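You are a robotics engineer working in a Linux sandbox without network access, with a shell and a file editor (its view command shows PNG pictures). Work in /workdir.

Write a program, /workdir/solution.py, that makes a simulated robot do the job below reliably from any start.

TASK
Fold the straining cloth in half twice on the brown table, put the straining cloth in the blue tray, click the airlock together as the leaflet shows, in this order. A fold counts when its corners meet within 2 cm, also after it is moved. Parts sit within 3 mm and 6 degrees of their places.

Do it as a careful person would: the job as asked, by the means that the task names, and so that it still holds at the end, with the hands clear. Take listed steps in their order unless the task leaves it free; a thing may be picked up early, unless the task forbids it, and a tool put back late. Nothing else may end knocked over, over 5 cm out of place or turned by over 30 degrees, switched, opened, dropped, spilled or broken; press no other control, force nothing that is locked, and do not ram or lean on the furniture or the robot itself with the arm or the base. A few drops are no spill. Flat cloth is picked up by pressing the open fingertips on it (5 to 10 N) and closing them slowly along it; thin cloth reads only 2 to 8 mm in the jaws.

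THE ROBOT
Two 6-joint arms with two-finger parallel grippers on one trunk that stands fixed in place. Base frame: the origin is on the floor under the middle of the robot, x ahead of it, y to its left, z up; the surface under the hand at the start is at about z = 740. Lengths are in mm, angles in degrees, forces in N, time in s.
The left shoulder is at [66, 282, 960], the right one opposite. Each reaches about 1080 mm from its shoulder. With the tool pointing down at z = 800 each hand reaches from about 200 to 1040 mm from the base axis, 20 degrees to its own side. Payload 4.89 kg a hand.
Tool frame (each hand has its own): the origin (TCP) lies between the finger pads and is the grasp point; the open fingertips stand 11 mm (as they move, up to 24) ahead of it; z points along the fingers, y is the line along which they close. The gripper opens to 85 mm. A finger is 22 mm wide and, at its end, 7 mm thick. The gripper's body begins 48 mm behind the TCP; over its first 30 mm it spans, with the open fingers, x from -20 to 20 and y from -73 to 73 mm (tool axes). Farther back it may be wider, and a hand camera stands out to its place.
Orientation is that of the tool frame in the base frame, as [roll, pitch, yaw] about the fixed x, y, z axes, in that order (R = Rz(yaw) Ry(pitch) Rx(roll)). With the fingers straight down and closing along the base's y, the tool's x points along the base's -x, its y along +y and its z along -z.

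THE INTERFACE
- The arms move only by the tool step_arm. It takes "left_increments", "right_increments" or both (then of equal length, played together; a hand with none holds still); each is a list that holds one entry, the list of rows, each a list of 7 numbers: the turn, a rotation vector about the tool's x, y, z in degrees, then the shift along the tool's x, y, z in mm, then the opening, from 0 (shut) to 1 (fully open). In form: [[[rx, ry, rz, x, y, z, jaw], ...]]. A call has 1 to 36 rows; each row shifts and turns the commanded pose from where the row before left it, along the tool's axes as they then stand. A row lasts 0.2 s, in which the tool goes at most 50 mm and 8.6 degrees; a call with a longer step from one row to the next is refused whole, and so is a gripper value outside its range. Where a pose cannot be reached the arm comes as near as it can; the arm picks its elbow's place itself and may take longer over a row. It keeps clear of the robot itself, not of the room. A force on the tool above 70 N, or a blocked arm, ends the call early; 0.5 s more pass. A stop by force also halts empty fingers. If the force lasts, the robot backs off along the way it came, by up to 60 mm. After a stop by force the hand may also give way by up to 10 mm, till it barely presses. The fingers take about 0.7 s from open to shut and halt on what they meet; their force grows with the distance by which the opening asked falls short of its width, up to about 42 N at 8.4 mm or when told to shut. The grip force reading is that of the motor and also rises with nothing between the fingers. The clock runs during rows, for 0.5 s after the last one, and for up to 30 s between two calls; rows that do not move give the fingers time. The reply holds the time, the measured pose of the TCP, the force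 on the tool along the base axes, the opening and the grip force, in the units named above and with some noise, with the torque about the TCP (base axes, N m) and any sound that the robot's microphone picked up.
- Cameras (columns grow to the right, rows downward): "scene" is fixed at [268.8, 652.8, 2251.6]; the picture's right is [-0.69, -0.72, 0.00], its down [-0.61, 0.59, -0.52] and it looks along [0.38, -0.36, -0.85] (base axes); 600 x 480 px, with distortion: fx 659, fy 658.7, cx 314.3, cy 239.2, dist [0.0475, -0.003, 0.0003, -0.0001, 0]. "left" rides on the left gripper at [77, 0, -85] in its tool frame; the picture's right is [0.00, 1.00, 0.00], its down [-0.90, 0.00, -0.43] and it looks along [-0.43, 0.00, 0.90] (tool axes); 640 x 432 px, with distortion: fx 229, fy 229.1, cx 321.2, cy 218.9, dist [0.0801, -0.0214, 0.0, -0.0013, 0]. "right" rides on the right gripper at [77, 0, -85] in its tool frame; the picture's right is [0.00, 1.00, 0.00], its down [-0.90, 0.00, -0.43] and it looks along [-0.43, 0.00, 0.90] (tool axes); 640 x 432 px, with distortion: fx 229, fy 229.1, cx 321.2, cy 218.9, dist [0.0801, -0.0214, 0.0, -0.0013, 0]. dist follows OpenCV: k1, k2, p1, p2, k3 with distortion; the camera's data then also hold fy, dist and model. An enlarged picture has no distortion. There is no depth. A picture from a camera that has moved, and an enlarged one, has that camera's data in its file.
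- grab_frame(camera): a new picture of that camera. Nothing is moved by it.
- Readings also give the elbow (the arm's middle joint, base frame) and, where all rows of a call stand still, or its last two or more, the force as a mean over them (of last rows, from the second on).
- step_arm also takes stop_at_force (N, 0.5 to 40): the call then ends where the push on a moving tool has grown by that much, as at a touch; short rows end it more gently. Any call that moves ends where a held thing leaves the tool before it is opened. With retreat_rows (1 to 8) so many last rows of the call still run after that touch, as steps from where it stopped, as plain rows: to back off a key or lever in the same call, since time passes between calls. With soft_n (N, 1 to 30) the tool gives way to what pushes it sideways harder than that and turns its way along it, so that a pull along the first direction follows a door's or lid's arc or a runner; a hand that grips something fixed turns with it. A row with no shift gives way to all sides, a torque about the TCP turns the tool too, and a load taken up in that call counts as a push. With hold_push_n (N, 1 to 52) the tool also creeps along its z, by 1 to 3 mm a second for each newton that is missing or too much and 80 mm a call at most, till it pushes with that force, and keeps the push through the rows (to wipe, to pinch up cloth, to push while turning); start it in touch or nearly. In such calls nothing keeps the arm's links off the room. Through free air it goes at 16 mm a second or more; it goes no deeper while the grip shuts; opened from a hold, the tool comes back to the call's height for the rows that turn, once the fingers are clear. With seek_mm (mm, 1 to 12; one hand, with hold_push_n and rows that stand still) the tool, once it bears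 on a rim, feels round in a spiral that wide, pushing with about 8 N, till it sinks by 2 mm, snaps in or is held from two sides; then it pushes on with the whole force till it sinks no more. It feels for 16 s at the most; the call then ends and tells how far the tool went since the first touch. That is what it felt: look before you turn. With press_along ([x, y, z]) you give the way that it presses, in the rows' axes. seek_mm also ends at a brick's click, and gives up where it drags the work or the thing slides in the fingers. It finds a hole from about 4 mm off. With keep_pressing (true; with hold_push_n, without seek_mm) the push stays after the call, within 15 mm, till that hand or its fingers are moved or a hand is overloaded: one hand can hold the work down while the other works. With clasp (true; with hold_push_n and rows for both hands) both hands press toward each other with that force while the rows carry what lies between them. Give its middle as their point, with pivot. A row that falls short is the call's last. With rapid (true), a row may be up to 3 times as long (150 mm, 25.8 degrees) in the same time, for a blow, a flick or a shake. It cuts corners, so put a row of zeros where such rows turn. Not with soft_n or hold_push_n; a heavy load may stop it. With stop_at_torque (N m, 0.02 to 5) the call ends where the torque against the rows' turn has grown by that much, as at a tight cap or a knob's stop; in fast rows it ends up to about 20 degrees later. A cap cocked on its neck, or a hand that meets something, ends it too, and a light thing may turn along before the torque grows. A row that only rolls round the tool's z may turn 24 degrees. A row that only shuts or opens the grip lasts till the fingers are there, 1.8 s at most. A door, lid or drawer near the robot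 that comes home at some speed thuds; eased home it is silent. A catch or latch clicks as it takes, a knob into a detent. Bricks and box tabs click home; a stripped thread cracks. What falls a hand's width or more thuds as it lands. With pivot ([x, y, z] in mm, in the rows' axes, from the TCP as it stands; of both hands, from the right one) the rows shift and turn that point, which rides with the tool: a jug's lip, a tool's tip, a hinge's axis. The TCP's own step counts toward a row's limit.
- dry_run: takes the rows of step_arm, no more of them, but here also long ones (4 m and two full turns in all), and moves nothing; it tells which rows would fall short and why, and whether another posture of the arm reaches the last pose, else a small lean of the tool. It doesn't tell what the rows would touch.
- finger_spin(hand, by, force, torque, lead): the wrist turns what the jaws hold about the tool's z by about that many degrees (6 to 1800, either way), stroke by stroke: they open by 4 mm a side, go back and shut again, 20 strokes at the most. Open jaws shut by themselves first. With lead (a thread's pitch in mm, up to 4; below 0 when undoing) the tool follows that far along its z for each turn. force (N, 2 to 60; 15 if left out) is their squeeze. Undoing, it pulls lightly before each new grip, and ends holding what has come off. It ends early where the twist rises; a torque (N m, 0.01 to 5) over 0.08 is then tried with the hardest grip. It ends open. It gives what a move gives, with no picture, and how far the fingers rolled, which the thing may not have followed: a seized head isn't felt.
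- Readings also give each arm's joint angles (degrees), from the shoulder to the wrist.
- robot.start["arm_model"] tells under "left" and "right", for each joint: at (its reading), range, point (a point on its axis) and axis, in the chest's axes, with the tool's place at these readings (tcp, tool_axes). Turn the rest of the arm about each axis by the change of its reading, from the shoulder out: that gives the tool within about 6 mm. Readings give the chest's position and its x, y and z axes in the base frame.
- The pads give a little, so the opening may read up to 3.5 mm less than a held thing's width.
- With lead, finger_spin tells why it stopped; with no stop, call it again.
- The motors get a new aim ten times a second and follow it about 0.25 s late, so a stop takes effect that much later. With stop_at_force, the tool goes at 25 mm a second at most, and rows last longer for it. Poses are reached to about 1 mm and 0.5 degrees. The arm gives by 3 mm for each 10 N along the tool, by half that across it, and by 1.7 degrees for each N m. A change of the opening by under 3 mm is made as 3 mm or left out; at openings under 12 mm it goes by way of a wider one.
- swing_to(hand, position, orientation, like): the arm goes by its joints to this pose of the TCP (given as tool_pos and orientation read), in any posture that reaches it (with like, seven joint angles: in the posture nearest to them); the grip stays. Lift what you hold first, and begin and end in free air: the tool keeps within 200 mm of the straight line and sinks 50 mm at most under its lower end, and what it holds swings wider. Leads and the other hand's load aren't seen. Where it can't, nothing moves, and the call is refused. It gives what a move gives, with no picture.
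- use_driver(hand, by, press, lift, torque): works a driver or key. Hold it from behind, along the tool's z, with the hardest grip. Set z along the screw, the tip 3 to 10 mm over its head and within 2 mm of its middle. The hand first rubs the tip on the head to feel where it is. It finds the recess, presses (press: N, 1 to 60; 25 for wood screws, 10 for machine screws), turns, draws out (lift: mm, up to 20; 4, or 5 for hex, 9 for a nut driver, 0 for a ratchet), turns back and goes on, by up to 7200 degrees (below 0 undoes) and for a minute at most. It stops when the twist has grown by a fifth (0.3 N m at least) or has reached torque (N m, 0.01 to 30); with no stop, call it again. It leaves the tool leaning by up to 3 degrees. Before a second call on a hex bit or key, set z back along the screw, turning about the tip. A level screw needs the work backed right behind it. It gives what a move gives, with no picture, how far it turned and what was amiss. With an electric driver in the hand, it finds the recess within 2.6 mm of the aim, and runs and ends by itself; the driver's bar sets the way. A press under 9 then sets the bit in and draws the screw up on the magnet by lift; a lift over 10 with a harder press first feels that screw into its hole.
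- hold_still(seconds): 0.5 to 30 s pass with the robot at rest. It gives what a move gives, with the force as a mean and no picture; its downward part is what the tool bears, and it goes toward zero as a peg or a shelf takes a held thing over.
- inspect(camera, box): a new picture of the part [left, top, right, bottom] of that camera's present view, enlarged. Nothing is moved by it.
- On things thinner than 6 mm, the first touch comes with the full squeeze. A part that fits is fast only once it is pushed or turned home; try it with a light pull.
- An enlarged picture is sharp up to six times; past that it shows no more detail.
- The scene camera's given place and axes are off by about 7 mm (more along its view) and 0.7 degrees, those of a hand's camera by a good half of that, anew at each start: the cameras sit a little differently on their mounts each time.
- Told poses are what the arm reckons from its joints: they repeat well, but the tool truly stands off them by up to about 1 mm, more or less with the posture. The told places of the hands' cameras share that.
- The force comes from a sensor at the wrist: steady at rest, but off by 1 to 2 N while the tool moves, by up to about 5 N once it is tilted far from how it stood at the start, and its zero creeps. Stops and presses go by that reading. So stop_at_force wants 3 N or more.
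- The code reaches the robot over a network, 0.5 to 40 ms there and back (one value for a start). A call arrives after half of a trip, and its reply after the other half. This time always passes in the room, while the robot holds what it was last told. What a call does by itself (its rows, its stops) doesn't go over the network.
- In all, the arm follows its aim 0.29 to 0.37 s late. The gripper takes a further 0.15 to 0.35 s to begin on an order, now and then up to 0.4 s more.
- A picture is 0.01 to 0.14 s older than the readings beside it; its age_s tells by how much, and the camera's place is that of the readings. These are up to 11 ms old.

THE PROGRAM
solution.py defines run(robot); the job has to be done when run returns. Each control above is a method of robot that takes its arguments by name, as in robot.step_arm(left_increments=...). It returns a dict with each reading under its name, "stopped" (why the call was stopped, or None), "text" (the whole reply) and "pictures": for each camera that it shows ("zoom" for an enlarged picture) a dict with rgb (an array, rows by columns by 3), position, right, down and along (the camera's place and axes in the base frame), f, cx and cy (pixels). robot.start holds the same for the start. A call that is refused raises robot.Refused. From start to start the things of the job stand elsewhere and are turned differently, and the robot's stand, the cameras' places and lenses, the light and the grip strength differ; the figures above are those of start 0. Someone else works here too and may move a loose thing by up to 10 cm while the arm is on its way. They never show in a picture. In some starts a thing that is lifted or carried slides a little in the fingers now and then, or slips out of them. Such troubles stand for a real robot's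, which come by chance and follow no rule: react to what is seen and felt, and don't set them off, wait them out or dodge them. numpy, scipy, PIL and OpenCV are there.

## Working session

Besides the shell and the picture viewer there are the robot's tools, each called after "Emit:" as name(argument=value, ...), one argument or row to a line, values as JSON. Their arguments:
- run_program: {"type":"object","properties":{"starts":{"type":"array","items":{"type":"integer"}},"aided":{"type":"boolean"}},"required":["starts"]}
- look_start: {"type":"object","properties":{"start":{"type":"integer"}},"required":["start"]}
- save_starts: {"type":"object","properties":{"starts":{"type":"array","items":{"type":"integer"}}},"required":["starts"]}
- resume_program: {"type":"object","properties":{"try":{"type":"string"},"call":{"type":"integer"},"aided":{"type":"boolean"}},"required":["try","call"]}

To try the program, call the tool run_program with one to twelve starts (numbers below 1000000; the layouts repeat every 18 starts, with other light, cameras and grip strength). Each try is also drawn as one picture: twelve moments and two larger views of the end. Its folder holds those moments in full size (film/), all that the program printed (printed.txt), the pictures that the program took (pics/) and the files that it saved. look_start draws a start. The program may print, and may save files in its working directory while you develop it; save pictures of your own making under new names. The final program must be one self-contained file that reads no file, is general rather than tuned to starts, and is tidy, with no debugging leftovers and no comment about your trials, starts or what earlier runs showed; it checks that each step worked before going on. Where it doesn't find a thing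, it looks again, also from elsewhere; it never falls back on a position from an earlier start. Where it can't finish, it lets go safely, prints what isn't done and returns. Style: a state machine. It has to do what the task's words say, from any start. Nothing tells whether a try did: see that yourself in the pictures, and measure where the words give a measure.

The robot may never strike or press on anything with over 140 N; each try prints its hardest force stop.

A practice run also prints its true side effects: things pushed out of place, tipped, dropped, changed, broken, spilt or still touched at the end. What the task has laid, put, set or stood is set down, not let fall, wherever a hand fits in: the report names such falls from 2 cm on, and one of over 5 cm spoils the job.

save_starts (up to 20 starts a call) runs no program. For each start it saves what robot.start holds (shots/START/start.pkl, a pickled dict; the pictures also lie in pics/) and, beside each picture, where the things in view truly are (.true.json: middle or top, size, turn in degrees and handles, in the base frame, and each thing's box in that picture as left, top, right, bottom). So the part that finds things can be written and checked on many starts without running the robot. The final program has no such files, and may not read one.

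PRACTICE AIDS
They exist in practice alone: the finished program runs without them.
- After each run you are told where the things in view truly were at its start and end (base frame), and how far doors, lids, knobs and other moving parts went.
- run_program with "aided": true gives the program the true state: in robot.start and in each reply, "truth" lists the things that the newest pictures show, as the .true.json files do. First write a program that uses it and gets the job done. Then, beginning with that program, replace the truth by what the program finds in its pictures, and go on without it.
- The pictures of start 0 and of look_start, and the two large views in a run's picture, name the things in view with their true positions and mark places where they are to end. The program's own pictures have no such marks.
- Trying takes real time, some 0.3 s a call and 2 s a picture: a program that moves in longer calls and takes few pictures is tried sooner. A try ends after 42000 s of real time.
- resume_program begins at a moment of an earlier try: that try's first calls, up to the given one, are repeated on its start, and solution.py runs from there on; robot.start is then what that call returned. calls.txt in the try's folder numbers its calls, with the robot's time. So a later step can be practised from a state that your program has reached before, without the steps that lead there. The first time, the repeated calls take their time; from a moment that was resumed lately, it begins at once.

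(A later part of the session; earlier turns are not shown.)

View /workdir/dev/m1.png

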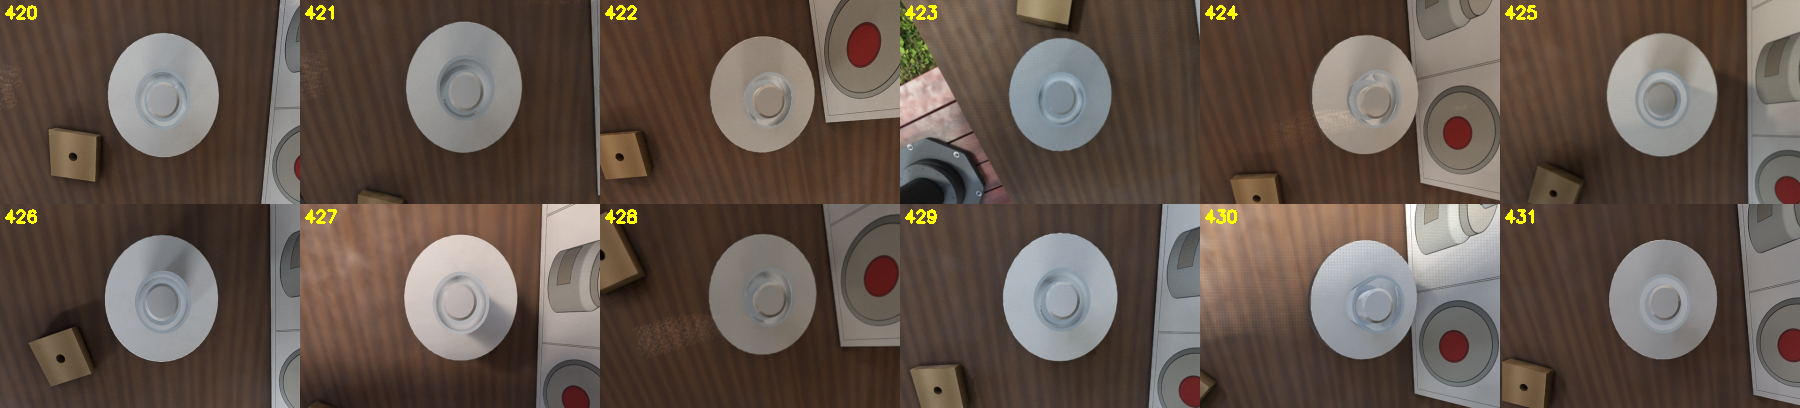

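View /workdir/dev/m2.png

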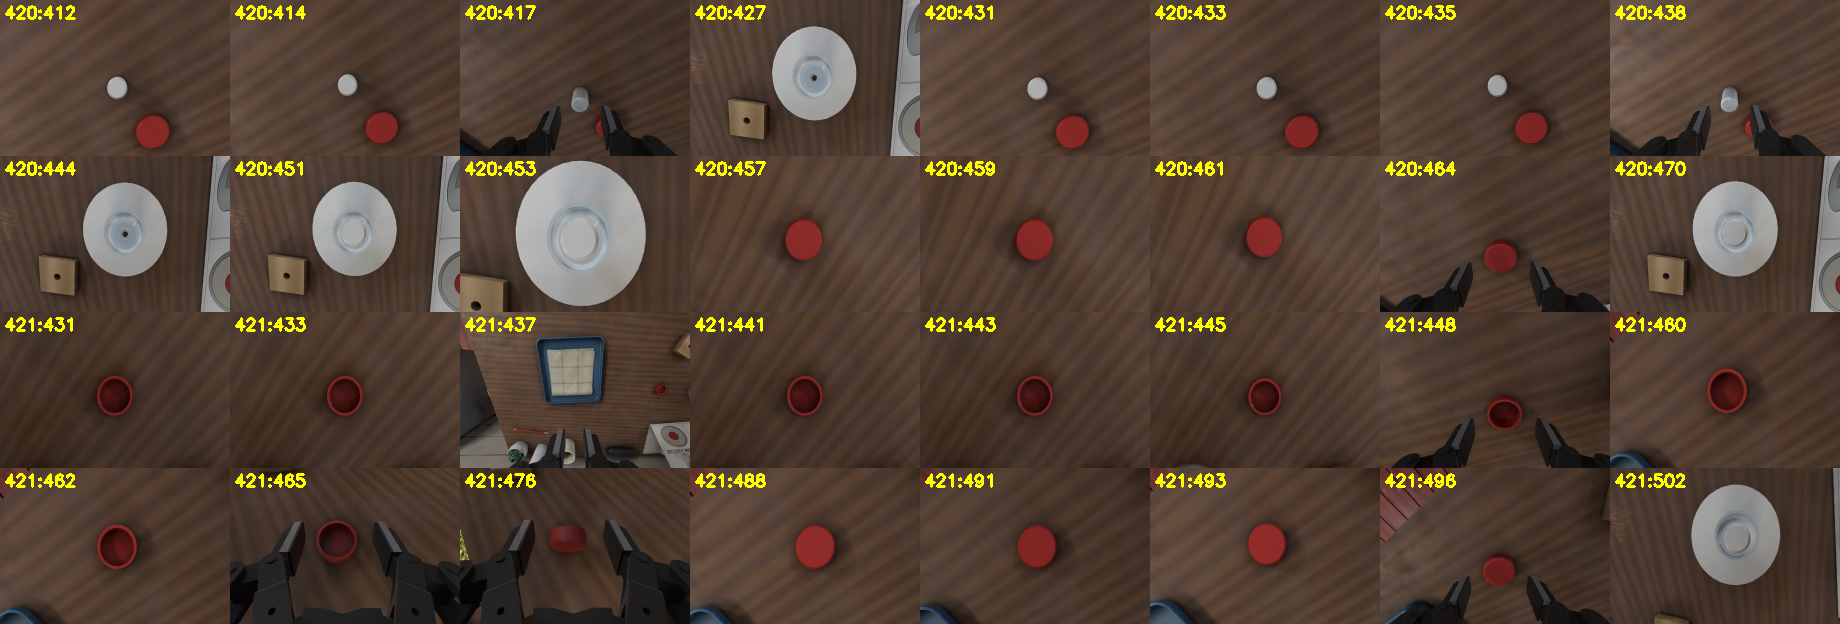

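```bash
cd /workdir && sed -n 1,560p solution.py
```

```text
"""Fold the straining cloth twice, lay it in the blue tray, then click the airlock together on the jar.

Lengths are in mm, angles in degrees, places in the robot's base frame.
"""
from collections import Counter, namedtuple
from contextlib import suppress

import cv2
import numpy as np
from scipy.ndimage import gaussian_filter1d
from scipy.optimize import least_squares
from scipy.spatial.transform import Rotation

HANDS = ('left', 'right')
SIDE = {'left': 1, 'right': -1}
TABLE = 740.0                      # height of the table's top
OPEN = 85.0                        # widest opening of the jaws
TIP = 24.0                         # the shut fingertips stand this far ahead of the TCP
CAMERA_BACK, CAMERA_UP = 77.0, 109.0   # a hand's camera, from the shut fingertips
ARM_AXIS = {'left': np.array([60.0, 420.0, 960.0]), 'right': np.array([60.0, -420.0, 960.0])}


class Trouble(Exception):
    """A step did not go as planned."""


class Lost(Trouble):
    """A part is nowhere on the table."""


# ---------------------------------------------------------------- geometry

def vec(*values):
    return np.hstack(values).astype(float)


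def norm(v):
    return float(np.linalg.norm(v))


def unit(v):
    return v / max(norm(v), 1e-9)


def toward(angle):
    return vec(np.cos(np.radians(angle)), np.sin(np.radians(angle)))


def heading(v):
    return float(np.degrees(np.arctan2(v[1], v[0])))


def left_of(v):
    return vec(-v[1], v[0])


def wrap(angle, period=360):
    return (angle + period / 2) % period - period / 2


def turned(v, angle):
    return toward(angle) * v[0] + toward(angle + 90) * v[1]


def spin(rotvec):
    return Rotation.from_rotvec(rotvec, degrees=True).as_matrix()


def bearing(hand, place):
    """Heading from the hand's shoulder to a place."""
    return heading(np.asarray(place)[:2] - ARM_AXIS[hand][:2])


def tip_short(opening):
    """How far the fingertips draw back from their shut place as the jaws open."""
    return 13 * (opening / OPEN) ** 2.6


class Pose:
    """A hand's pose: the place of its shut fingertips, its yaw (the camera rides behind that heading),
    the lean of its fingers from straight down (a level vector) and its opening (None: as it is)."""

    def __init__(self, tip, yaw=0.0, lean=(0, 0), jaw=None):
        self.tip, self.yaw, self.lean, self.jaw = vec(*tip), yaw, vec(*lean), jaw

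    @property
    def axes(self):
        return spin([self.lean[1], -self.lean[0], 0]) @ spin([0, 0, self.yaw]) @ np.diag([-1.0, 1.0, -1.0])

    @property
    def tcp(self):
        return self.tip - TIP * self.axes[:, 2]

    def but(self, **changes):
        return Pose(**{**vars(self), **changes})

    def moved(self, *shift):
        return self.but(tip=self.tip + vec(*shift))

    def at_height(self, z):
        return self.but(tip=vec(self.tip[:2], z))

    def standing(self, z):
        """The pose at the height that puts the lowest corner of the fingertips at z."""
        return self.at_height(z + abs(self.axes[2]) @ (11, self.jaw / 2 + 7, -tip_short(self.jaw)))

    def hull(self):
        """Points on the outside of the fingers, the gripper's body, the wrist and the camera."""
        boxes = [(11, self.jaw / 2 + 8, 0), (20, 45 + self.jaw / 3, -70)] + [(36, 36, z) for z in (-100, -150, -200)]
        points = [(a * x, b * y, z) for x, y, z in boxes for a in (-1, 0, 1) for b in (-1, 0, 1)]
        points += [(x, y, -88) for x in (60, 80, 100) for y in (-25, 0, 25)]
        return self.tip + np.array(points) @ self.axes.T

    def blend(self, other, share):
        def mix(a, b):
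            return a + share * (b - a)
        return Pose(mix(self.tip, other.tip), mix(self.yaw, other.yaw), mix(self.lean, other.lean), other.jaw)


def reachable(hand, pose):
    """Whether the upper arm and forearm span the distance to the wrist, with the wrist's roll in range."""
    along = pose.axes[:, 2]
    wrist = pose.tcp - 242 * along - ARM_AXIS[hand]
    out = vec(toward(heading(wrist) + SIDE[hand] * np.degrees(np.arcsin(133 / max(norm(wrist[:2]), 133)))), 0)
    joint = wrist - 100 * unit(np.cross(along, vec(left_of(out), 0)))
    return np.hypot(joint @ out, joint[2]) < 804 and abs(pose.yaw - bearing(hand, pose.tip)) < 168


def in_reach(hand, pose, way=None):
    """The pose, with the fingers leaned outward (or along way) just as far as the arm needs to get there."""
    way = toward(bearing(hand, pose.tip)) if way is None else way
    for extra in range(0, 72, 2):
        leaned = pose.but(lean=pose.lean + extra * way)
        if norm(leaned.lean) <= 63 and reachable(hand, leaned):
            return leaned
    raise Trouble(f'the {hand} hand cannot reach {np.round(pose.tip)}')


# ---------------------------------------------------------------- the arms

class Arms:
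    """Moves the hands through poses and keeps their latest readings."""

    def __init__(self, robot):
        self.robot = robot
        self.reading = robot.start
        self.jaw = {hand: min(OPEN, self.width(hand)) for hand in HANDS}
        self.heard = ''

    def note(self, reply):
        self.reading = {**self.reading, **reply}
        self.heard += ''.join(line for line in reply['text'].splitlines() if line.startswith('heard'))
        return reply

    def width(self, hand):
        return self.reading[hand + '_width']

    def force(self, hand):
        return vec(*self.reading[hand + '_contact_force'])

    def pose(self, hand):
        axes = Rotation.from_euler('xyz', self.reading[hand + '_orientation'], degrees=True).as_matrix()
        tip = vec(*self.reading[hand + '_tool_pos']) + TIP * axes[:, 2]
        lean = unit(axes[:2, 2]) * np.degrees(np.arctan2(norm(axes[:2, 2]), -axes[2, 2]))
        yaw = heading(-spin([-lean[1], lean[0], 0]) @ axes[:, 0])
        return Pose(tip, bearing(hand, tip) + wrap(yaw - bearing(hand, tip)), lean)

    def play(self, rows, **options):
        """Send rows for one or both hands; gives why they were stopped, or None."""
        for first in range(0, len(next(iter(rows.values()))), 36):
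            part = {hand: [[float(v) for v in row] for row in each[first:first + 36]] for hand, each in rows.items()}
            reply = self.note(self.robot.step_arm(**{hand + '_increments': [each] for hand, each in part.items()},
                                                  **options))
            self.jaw.update({hand: each[-1][6] * OPEN for hand, each in part.items()})
            if reply['stopped']:
                return reply['stopped']
        return None

    def rows_through(self, ways, step, turn=8):
        """Rows that take the hands through their poses in step with each other."""
        now = {hand: self.pose(hand) for hand in ways}
        jaw = dict(self.jaw)
        rows = {hand: [] for hand in ways}
        for leg in range(max(map(len, ways.values()))):
            goal = {hand: way[min(leg, len(way) - 1)] for hand, way in ways.items()}
            count = int(np.ceil(max(max(norm(goal[h].tip - now[h].tip) / step, norm(goal[h].tcp - now[h].tcp) / step,
                                        np.hypot(goal[h].yaw - now[h].yaw, norm(goal[h].lean - now[h].lean)) / turn, 1)
                                    for h in ways)))
            for hand in ways:
                jaw[hand] = jaw[hand] if goal[hand].jaw is None else goal[hand].jaw
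                path = [now[hand].blend(goal[hand], k / count) for k in range(count + 1)]
                for a, b in zip(path, path[1:]):
                    rotation = Rotation.from_matrix(a.axes.T @ b.axes).as_rotvec(degrees=True)
                    rows[hand].append([*rotation, *(a.axes.T @ (b.tcp - a.tcp)), jaw[hand] / OPEN])
            now = goal
        return rows

    def move(self, ways, step=45, **options):
        """Take each hand through its list of poses, and make sure that it got there."""
        stopped = self.play(self.rows_through(ways, step), **options)
        for hand, way in ways.items():
            miss = self.pose(hand).tip - way[-1].tip
            if norm(miss[:2] if 'hold_push_n' in options else miss) > 9:
                raise Trouble(f'the {hand} hand stopped short of {np.round(way[-1].tip)}: {stopped}')

    def go(self, hand, *poses, **options):
        self.move({hand: poses}, **options)

    def can_move(self, ways):
        """Whether the arms could take these poses without falling short or meeting each other."""
        rows = self.rows_through(ways, step=2000, turn=180)
        reply = self.robot.dry_run(**{hand + '_increments': [np.array(each).tolist()] for hand, each in rows.items()})
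        return 'every row' in reply['text']

    def touch(self, ways, force=4, step=3):
        """Move gently until a hand meets something; tells whether one did."""
        return self.play(self.rows_through(ways, step), stop_at_force=force) is not None

    def grip(self, hands, *openings, **options):
        """Stand still and take the jaws through these openings, one row each."""
        return self.play({hand: [[0, 0, 0, 0, 0, 0, w / OPEN] for w in openings] for hand in hands}, **options)

    def press(self, hand, force, openings, **options):
        """Push straight down with that force, whichever way the fingers lean, for a row at each opening."""
        down = [float(v) for v in self.pose(hand).axes.T @ [0, 0, -1]]
        return self.grip([hand], *openings, hold_push_n=force, press_along=down, **options)

    def settle(self):
        self.note(self.robot.hold_still(seconds=0.5))


# ---------------------------------------------------------------- the hand cameras

class View:
    """An undistorted picture from a hand's camera; error is how the camera truly sits off its told mount."""

    def __init__(self, picture, tool_axes, error):
        self.picture, self.tool_axes = picture, tool_axes
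        self.rgb = np.asarray(picture['rgb'])
        self.focal, self.middle = picture['f'], vec(picture['cx'], picture['cy'])
        self.position = vec(*picture['position']) + tool_axes @ error[:3]
        self.axes = spin(tool_axes @ error[3:]) @ np.array([picture[k] for k in ('right', 'down', 'along')], float).T

    def pixels(self, points):
        local = (np.asarray(points, float) - self.position) @ self.axes
        return self.focal * local[..., :2] / np.maximum(local[..., 2:], 1) + self.middle

    def shadow(self, points, z):
        """Where points appear to lie if they are taken to be at height z."""
        rays = np.asarray(points, float) - self.position
        return self.position[:2] + rays[..., :2] * (z - self.position[2]) / np.minimum(rays[..., 2:], -1)


class Camera:
    """The camera on one hand."""

    def __init__(self, arms, hand):
        self.arms, self.hand = arms, hand
        self.error = np.zeros(6)
        self.frame, pose = arms.robot.start['pictures'][hand], arms.pose(hand)
        self.mount = {k: pose.axes.T @ (vec(*self.frame[k]) - (pose.tip if k == 'position' else 0))
                      for k in ('position', 'right', 'down', 'along')}

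    def look(self, low, high, z):
        """An enlarged view of the level rectangle between two corners."""
        self.arms.settle()
        pose = self.arms.pose(self.hand)
        told = {k: pose.axes @ v + (pose.tip if k == 'position' else 0) for k, v in self.mount.items()}
        whole = View({**self.frame, **told}, pose.axes, self.error)
        corners = whole.pixels([[x, y, z] for x in (low[0], high[0]) for y in (low[1], high[1])])
        size = vec(*whole.rgb.shape[1::-1])
        first = np.clip(corners.min(0) - 6, 0, size - 40)
        last = np.clip(corners.max(0) + 6, first + 40, size)
        reply = self.arms.note(self.arms.robot.inspect(camera=self.hand, box=[int(v) for v in (*first, *last)]))
        return View(reply['pictures']['zoom'], pose.axes, self.error)

    def look_at(self, place, radius):
        return self.look(place[:2] - radius, place[:2] + radius, place[2])

    def hover(self, place, height, yaw=None):
        """A pose that has the camera that high over a place, or as nearly over it as the arm reaches."""
        out = bearing(self.hand, place)
        yaw = out if yaw is None else yaw
        for back in range(0, 400, 10):
            pose = Pose(place + vec(CAMERA_BACK * toward(yaw) - back * toward(out), height - CAMERA_UP), yaw,
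                        min(back / 4, 16) * toward(out))
            if reachable(self.hand, pose):
                return pose
        raise Trouble(f'the {self.hand} hand cannot look at {np.round(place)}')


# ---------------------------------------------------------------- finding things

CLOTH = 334.0                      # side of the cloth
TRAY, TRAY_RIM = 230.0, TABLE + 22
JAR_RADIUS, LID_RADIUS, GROMMET_RADIUS, LID_TOP = 52.0, 46.0, 11.0, TABLE + 127
BLOCK_RADIUS, BLOCK_TOP = 43.0, TABLE + 24

# The airlock's parts. radius, length: of the round body; stem: the radius of a stem under it; bite: how far under its
# top the fingertips hold it; seated: its top once it is home; entry: how far it goes in; pressed_at: the jaws' opening
Part = namedtuple('Part', 'name radius length stem bite seated entry pressed_at')
CHAMBER = Part('chamber', 17, 52, 5, 33, LID_TOP + 52, 17, 23)
BELL = Part('bell', 10, 32, 0, 9, LID_TOP + 55, 29, 0)
CAP = Part('cap', 19.5, 16, 0, 11, LID_TOP + 61, 7, 0)
CHAMBER_TOP = BLOCK_TOP + CHAMBER.length
RAYS = np.array([toward(angle) for angle in range(0, 360, 4)])
TIPPING = -125.0                   # with its top toward this heading, the left hand can tip up a fallen part


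class Lie(namedtuple('Lie', 'part place tilt pointing', defaults=(0, TIPPING))):
    """How a part lies: upright (tilt 0), on its side with its top toward a heading (90), or upside down (180)."""

    @property
    def foot(self):
        return BLOCK_TOP if self.part is CHAMBER and not self.tilt else TABLE

    @property
    def top(self):
        return self.foot + (2 * self.part.radius if self.tilt == 90 else self.part.length)


def disc(radius):
    reach = np.arange(-int(radius), int(radius) + 1)
    return (np.hypot(*np.meshgrid(reach, reach)) <= radius).astype(np.uint8)


def cylinder(centre, radius, top, foot=TABLE):
    return np.array([vec(centre + radius * toward(a), z) for a in range(0, 360, 15) for z in (foot, top)])


def on_its_side(part, angle):
    rim = part.radius * np.array([toward(a) for a in range(0, 360, 15)])
    return np.array([vec(turned((end, across), angle), TABLE + part.radius + up)
                     for across, up in rim for end in (-part.length / 2, part.length / 2)])


class Plan:
    """A view redrawn as from straight above for things at height z; columns run along x, rows along y."""

    def __init__(self, view, low, high, z, step=1.0):
        self.view, self.low, self.z, self.step = view, vec(*low), z, step
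        self.x, self.y = np.meshgrid(np.arange(low[0], high[0], step), np.arange(low[1], high[1], step))
        pixels = view.pixels(np.dstack([self.x, self.y, np.full_like(self.x, z)])).astype(np.float32)
        self.seen = ((pixels > 1) & (pixels < vec(*view.rgb.shape[1::-1]) - 2)).all(2)
        rgb = cv2.GaussianBlur(view.rgb.astype(np.float32), (0, 0), 1)
        rgb = cv2.remap(rgb, pixels[..., 0], pixels[..., 1], cv2.INTER_LINEAR, borderMode=cv2.BORDER_REPLICATE)
        self.red, self.green, self.blue = np.log(rgb + 4).transpose(2, 0, 1)
        # Warmth hardly changes between sun and shade. It is 0 for the wood, about -0.2 for white and beige things.
        self.warmth = self.red - 1.5 * self.green + 0.5 * self.blue
        self.coolness = self.blue - self.red
        brownish = self.seen & (self.coolness < -0.25)
        if brownish.any():
            self.warmth -= np.percentile(self.warmth[brownish], 75, method='nearest')
            self.coolness -= np.median(self.coolness[brownish & (abs(self.warmth) < 0.05)])
        self.warmth[(rgb[..., 0] > 248) & (rgb[..., 1] < 224) & (rgb[..., 1] > 140)] = 0   # wood, its red overexposed
        self.bluish = self.seen & (self.coolness > 0.8)
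        self.pale = self.seen & (self.warmth < -0.12) & ~self.bluish

    @classmethod
    def around(cls, view, place, radius, step=0.5):
        return cls(view, place[:2] - radius, place[:2] + radius, place[2], step)

    def place(self, cells):
        return self.low + self.step * np.asarray(cells, float)

    def peak(self, image):
        return self.place(np.unravel_index(image.argmax(), image.shape)[::-1])

    def distance(self, place):
        return np.hypot(self.x - place[0], self.y - place[1])

    def sample(self, image, places):
        cells = ((places - self.low) / self.step).astype(np.float32)
        return cv2.remap(image.astype(np.float32), cells[..., 0], cells[..., 1], cv2.INTER_LINEAR,
                         borderMode=cv2.BORDER_REPLICATE)

    def mean_within(self, image, radius, hole=0):
        kernel = disc(radius / self.step).astype(np.float32)
        if hole:
            inner = disc(hole / self.step)
            kernel -= np.pad(inner, (len(kernel) - len(inner)) // 2)
        return cv2.filter2D(image.astype(np.float32), -1, kernel / kernel.sum())

    def hidden_by(self, solids):
        mask = np.zeros(self.x.shape, np.uint8)
        for points in solids:
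            cells = np.clip((self.view.shadow(points, self.z) - self.low) / self.step, -1e4, 1e4)
            cv2.fillConvexPoly(mask, cv2.convexHull(cells.astype(np.int32)), 1)
        return mask > 0

    def outlines(self, mask, grain=2):
        """Outlines of the patches in a mask, largest first; gaps and specks finer than grain are dropped."""
        kernel = disc(grain / self.step)
        for operation in (cv2.MORPH_CLOSE, cv2.MORPH_OPEN):
            mask = cv2.morphologyEx(mask.astype(np.uint8), operation, kernel)
        found = cv2.findContours(mask, cv2.RETR_EXTERNAL, cv2.CHAIN_APPROX_NONE)[0]
        return sorted((self.place(c[:, 0]).astype(np.float32) for c in found if len(c) > 12), key=area, reverse=True)

    def circle(self, image, centre, radius, slack):
        """The middle of a circle of about that radius at which the image falls off outward, or None."""
        for slack in (slack, 2.5):
            radii = np.arange(radius - slack, radius + slack, 0.25)
            profiles = self.sample(image, centre + RAYS[:, None] * radii[:, None])
            rim = centre + RAYS * radii[gaussian_filter1d(profiles, 3, axis=1, order=1).argmin(1)][:, None]
            fit = least_squares(lambda c: np.linalg.norm(rim - c[:2], axis=1) - c[2], vec(centre, radius),
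                                loss='cauchy', f_scale=0.5)
            centre, found = fit.x[:2], fit.x[2]
            radius = float(np.clip(found, 0.85 * radius, 1.15 * radius))
        return centre if np.mean(abs(fit.fun) < 0.8) > 0.55 and found == radius else None


def area(outline):
    return cv2.contourArea(np.float32(outline))


def centroid(outline):
    moments = cv2.moments(np.float32(outline))
    return vec(moments['m10'], moments['m01']) / max(moments['m00'], 1e-9)


def bounding_box(outline):
    """Middle, heading of the longer side, length and width."""
    middle, sides, angle = cv2.minAreaRect(np.float32(outline))
    return vec(*middle), wrap(angle if sides[0] > sides[1] else angle + 90, 180), max(sides), min(sides)


def find_table_edge(view, low, high):
    """The x of the table's front edge: the strongest change of colour that runs all along y."""
    plan = Plan(view, low, high, TABLE, 0.5)
    hue = plan.red - 2 * plan.green + plan.blue
    change = sum(weight * abs(gaussian_filter1d(gaussian_filter1d(image, 8, axis=0), 2, axis=1, order=1))
                 for weight, image in ((2, hue), (1, plan.green)))
    change = np.minimum(change, 0.12).mean(0) * (plan.seen.mean(0) > 0.9)
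    return float(plan.x[0, change.argmax()]) if change.max() > 2.5 * np.median(change[-80:]) else None


def find_tray(view, low, high):
    """The tray's middle and its heading (within 45 degrees of x)."""
    plan = Plan(view, low, high, TRAY_RIM)
    patches = plan.outlines(plan.bluish)
    for count in range(1, min(len(patches), 3) + 1):   # the cloth may cut the blue into several patches
        middle, angle, length, width = bounding_box(np.vstack(patches[:count]))
        if abs(length - TRAY) < 18 and abs(width - TRAY) < 18:
            return middle, wrap(angle, 90)
    return None


def patches(plan, part, grain, solids):
    """Outlines of small patches of a part's colour, each with a doubt: the red cap has wood round it; the others are
    lighter than their ground, and less sure if only their coolness parts them from something beige."""
    free = plan.seen & ~plan.hidden_by(solids)
    masks = [(0, plan.warmth > 0.4)] if part is CAP else [(0, plan.pale)] + [
        (0.25, plan.pale & (plan.coolness > coolness)) for coolness in (0.35, 0.42, 0.49)]
    for doubt, mask in masks:
        for outline in plan.outlines(mask & free, grain):
            middle = centroid(outline)
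            rim, ring = (middle + scale * (outline[None] - middle) for scale in (0.85, 1.6))
            contrast = np.percentile(plan.sample(plan.blue, rim), 60) - np.median(plan.sample(plan.blue, ring))
            if (0.3 < area(outline) / (2 * part.radius * part.length) < 3.5
                    and plan.sample(np.pad(plan.seen[2:-2, 2:-2], 2), outline[None]).all()
                    and (plan.sample(plan.pale, ring).mean() < 0.6 if part is CAP else contrast > 0.25)):
                yield doubt, outline


def likeness(plan, outline, solid):
    """How well an outline matches a solid that is given about the origin, and where the solid then is."""
    middle, hull = centroid(outline), cv2.convexHull(outline)
    model = cv2.convexHull(np.float32(plan.view.shadow(solid + vec(middle, 0), plan.z)))[:, 0]
    shift = middle - centroid(model)
    shared = cv2.intersectConvexConvex(np.float32(model + shift), hull)[0]
    return shared / (area(model) + area(hull) - shared) * area(outline) / area(hull), middle + shift


def find_part(view, low, high, part, solids=()):
    """The middle of the patch that best matches a part standing on the table or, if the match is close, lying on it."""
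    plan = Plan(view, low, high, TABLE + part.length / 2, 0.5)
    shapes = [(0.25 * (part is CHAMBER), cylinder(0, part.radius, TABLE + part.length))]
    shapes += [(0.25, on_its_side(part, angle)) for angle in range(0, 180, 15)]
    best, found = 0.53, None
    for doubt, outline in patches(plan, part, max(2, part.stem), solids):
        for rarity, shape in shapes:
            score, place = likeness(plan, outline, shape)
            if score - max(doubt, rarity) > best:
                best, found = score - max(doubt, rarity), place
    return found


def find_lie(view, low, high, part, solids=()):
    """How a part lies on the table, seen from straight above."""
    plan = Plan(view, low, high, TABLE + min(part.radius, part.length), 0.25)
    for _, outline in patches(plan, part, max(0.75, part.stem), solids):
        middle, angle, _, _ = bounding_box(outline)
        angle += 90 * (part is CAP)
        lying, place = likeness(plan, outline, on_its_side(part, angle))
        standing, foot = likeness(plan, outline, cylinder(0, part.radius, TABLE + part.length))
        if lying > max(0.8, standing):     # the chamfered end is the chamber's foot, and the top of the others
            corners = [((outline - middle) @ toward(angle + turn)).max() for turn in (-45, 45, 135, 225)]
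            return Lie(part, place, 90, angle + 180 * ((sum(corners[:2]) > sum(corners[2:])) != (part is CHAMBER)))
        if standing > 0.75:
            return Lie(part, foot, 180 * (part is CHAMBER or is_hollow(view, foot, part)))
    return None


def is_hollow(view, place, part):
    """Whether a standing part shows its open end: a bright rim round a dim inside."""
    plan = Plan.around(view, vec(place, TABLE + part.length), part.radius + 5, 0.25)
    rim, inside = (plan.sample(plan.red, place + RAYS[:, None] * radii[:, None]) for radii in (
        part.radius - np.arange(0, 3, 0.25), part.radius - np.arange(4, 6, 0.25)))
    return np.median(rim.max(1) - inside.mean(1)) > 0.3


def find_jar(view, low, high, bare):
    """The middle of the jar's round pale lid; while that is bare, the middle of its dark grommet."""
    plan = Plan(view, low, high, LID_TOP)
    plain = plan.pale & (abs(plan.blue - cv2.medianBlur(plan.blue, 5)) < 0.1)
    face = plan.mean_within(plain, LID_RADIUS - 4, 26)
    spot = plan.mean_within(plan.red, 18, 12) - plan.mean_within(plan.red, 11)
    rim = np.clip(plan.mean_within(plan.blue, LID_RADIUS - 1, LID_RADIUS - 6)
                  - plan.mean_within(plan.blue, LID_RADIUS + 6, LID_RADIUS + 1), 0, 1)
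    score = np.where(face > 0.8, rim + 0.5 * np.clip(spot, 0, 1), 0)
    if score.max() < 0.3:
        return None
    guess = plan.peak(np.where(score > score.max() - 0.3, spot, 0) if bare else score)
    close = Plan.around(view, vec(guess, LID_TOP), LID_RADIUS + 12)
    if bare:
        return close.circle(-close.red, guess, GROMMET_RADIUS, 4)
    return close.circle(close.blue, guess, LID_RADIUS, 5)


def find_block(view, low, high, solids):
    """The middle of the block in which the chamber stands."""
    plan = Plan(view, low, high, BLOCK_TOP)
    yellow = plan.green - plan.blue
    tan = plan.seen & (plan.warmth < -0.06) & (plan.warmth > -0.42) & (yellow > np.median(yellow[plan.seen]) + 0.06)
    free = ~plan.hidden_by(solids)
    score = np.where(plan.mean_within((tan | plan.pale) & free, 27) > 0.8,
                     plan.mean_within(tan & free, 31) - plan.mean_within((tan | plan.pale) & free, 62, 46), 0)
    if score.max() < 0.2:
        return None
    near = plan.distance(plan.peak(score)) < BLOCK_RADIUS
    return plan.place(np.argwhere(near & (score > score.max() - 0.05)).mean(0)[::-1])


def find_chamber(view, place):
    """The middle of the chamber's rim, seen from straight above it against the yellowish block."""
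    plan = Plan.around(view, vec(place, CHAMBER_TOP), 50)
    clear = plan.blue - plan.green
    score = plan.mean_within(clear, CHAMBER.radius, 9) - plan.mean_within(clear, CHAMBER.radius + 5, CHAMBER.radius + 1)
    score[plan.distance(place) > 25] = 0
    return plan.circle(clear, plan.peak(score), CHAMBER.radius, 3) if score.max() > 0.08 else None


def find_seated_bell(view, place):
    """The middle of the bell's plain top in the chamber, or None if that shows its own bluish floor and tube."""
    plan = Plan.around(view, vec(place, BELL.seated - 1), 24, 0.25)
    out = plan.distance(place)
    bluer = np.median(plan.coolness[out < 7]) - np.median(plan.coolness[abs(out + 1 - CHAMBER.radius) < 1])
    if np.ptp(np.percentile(plan.red[out < 5], (3, 97))) + 3 * bluer > 0.12:
        return None
    middles = np.dstack([plan.x, plan.y])[out < 5]
```

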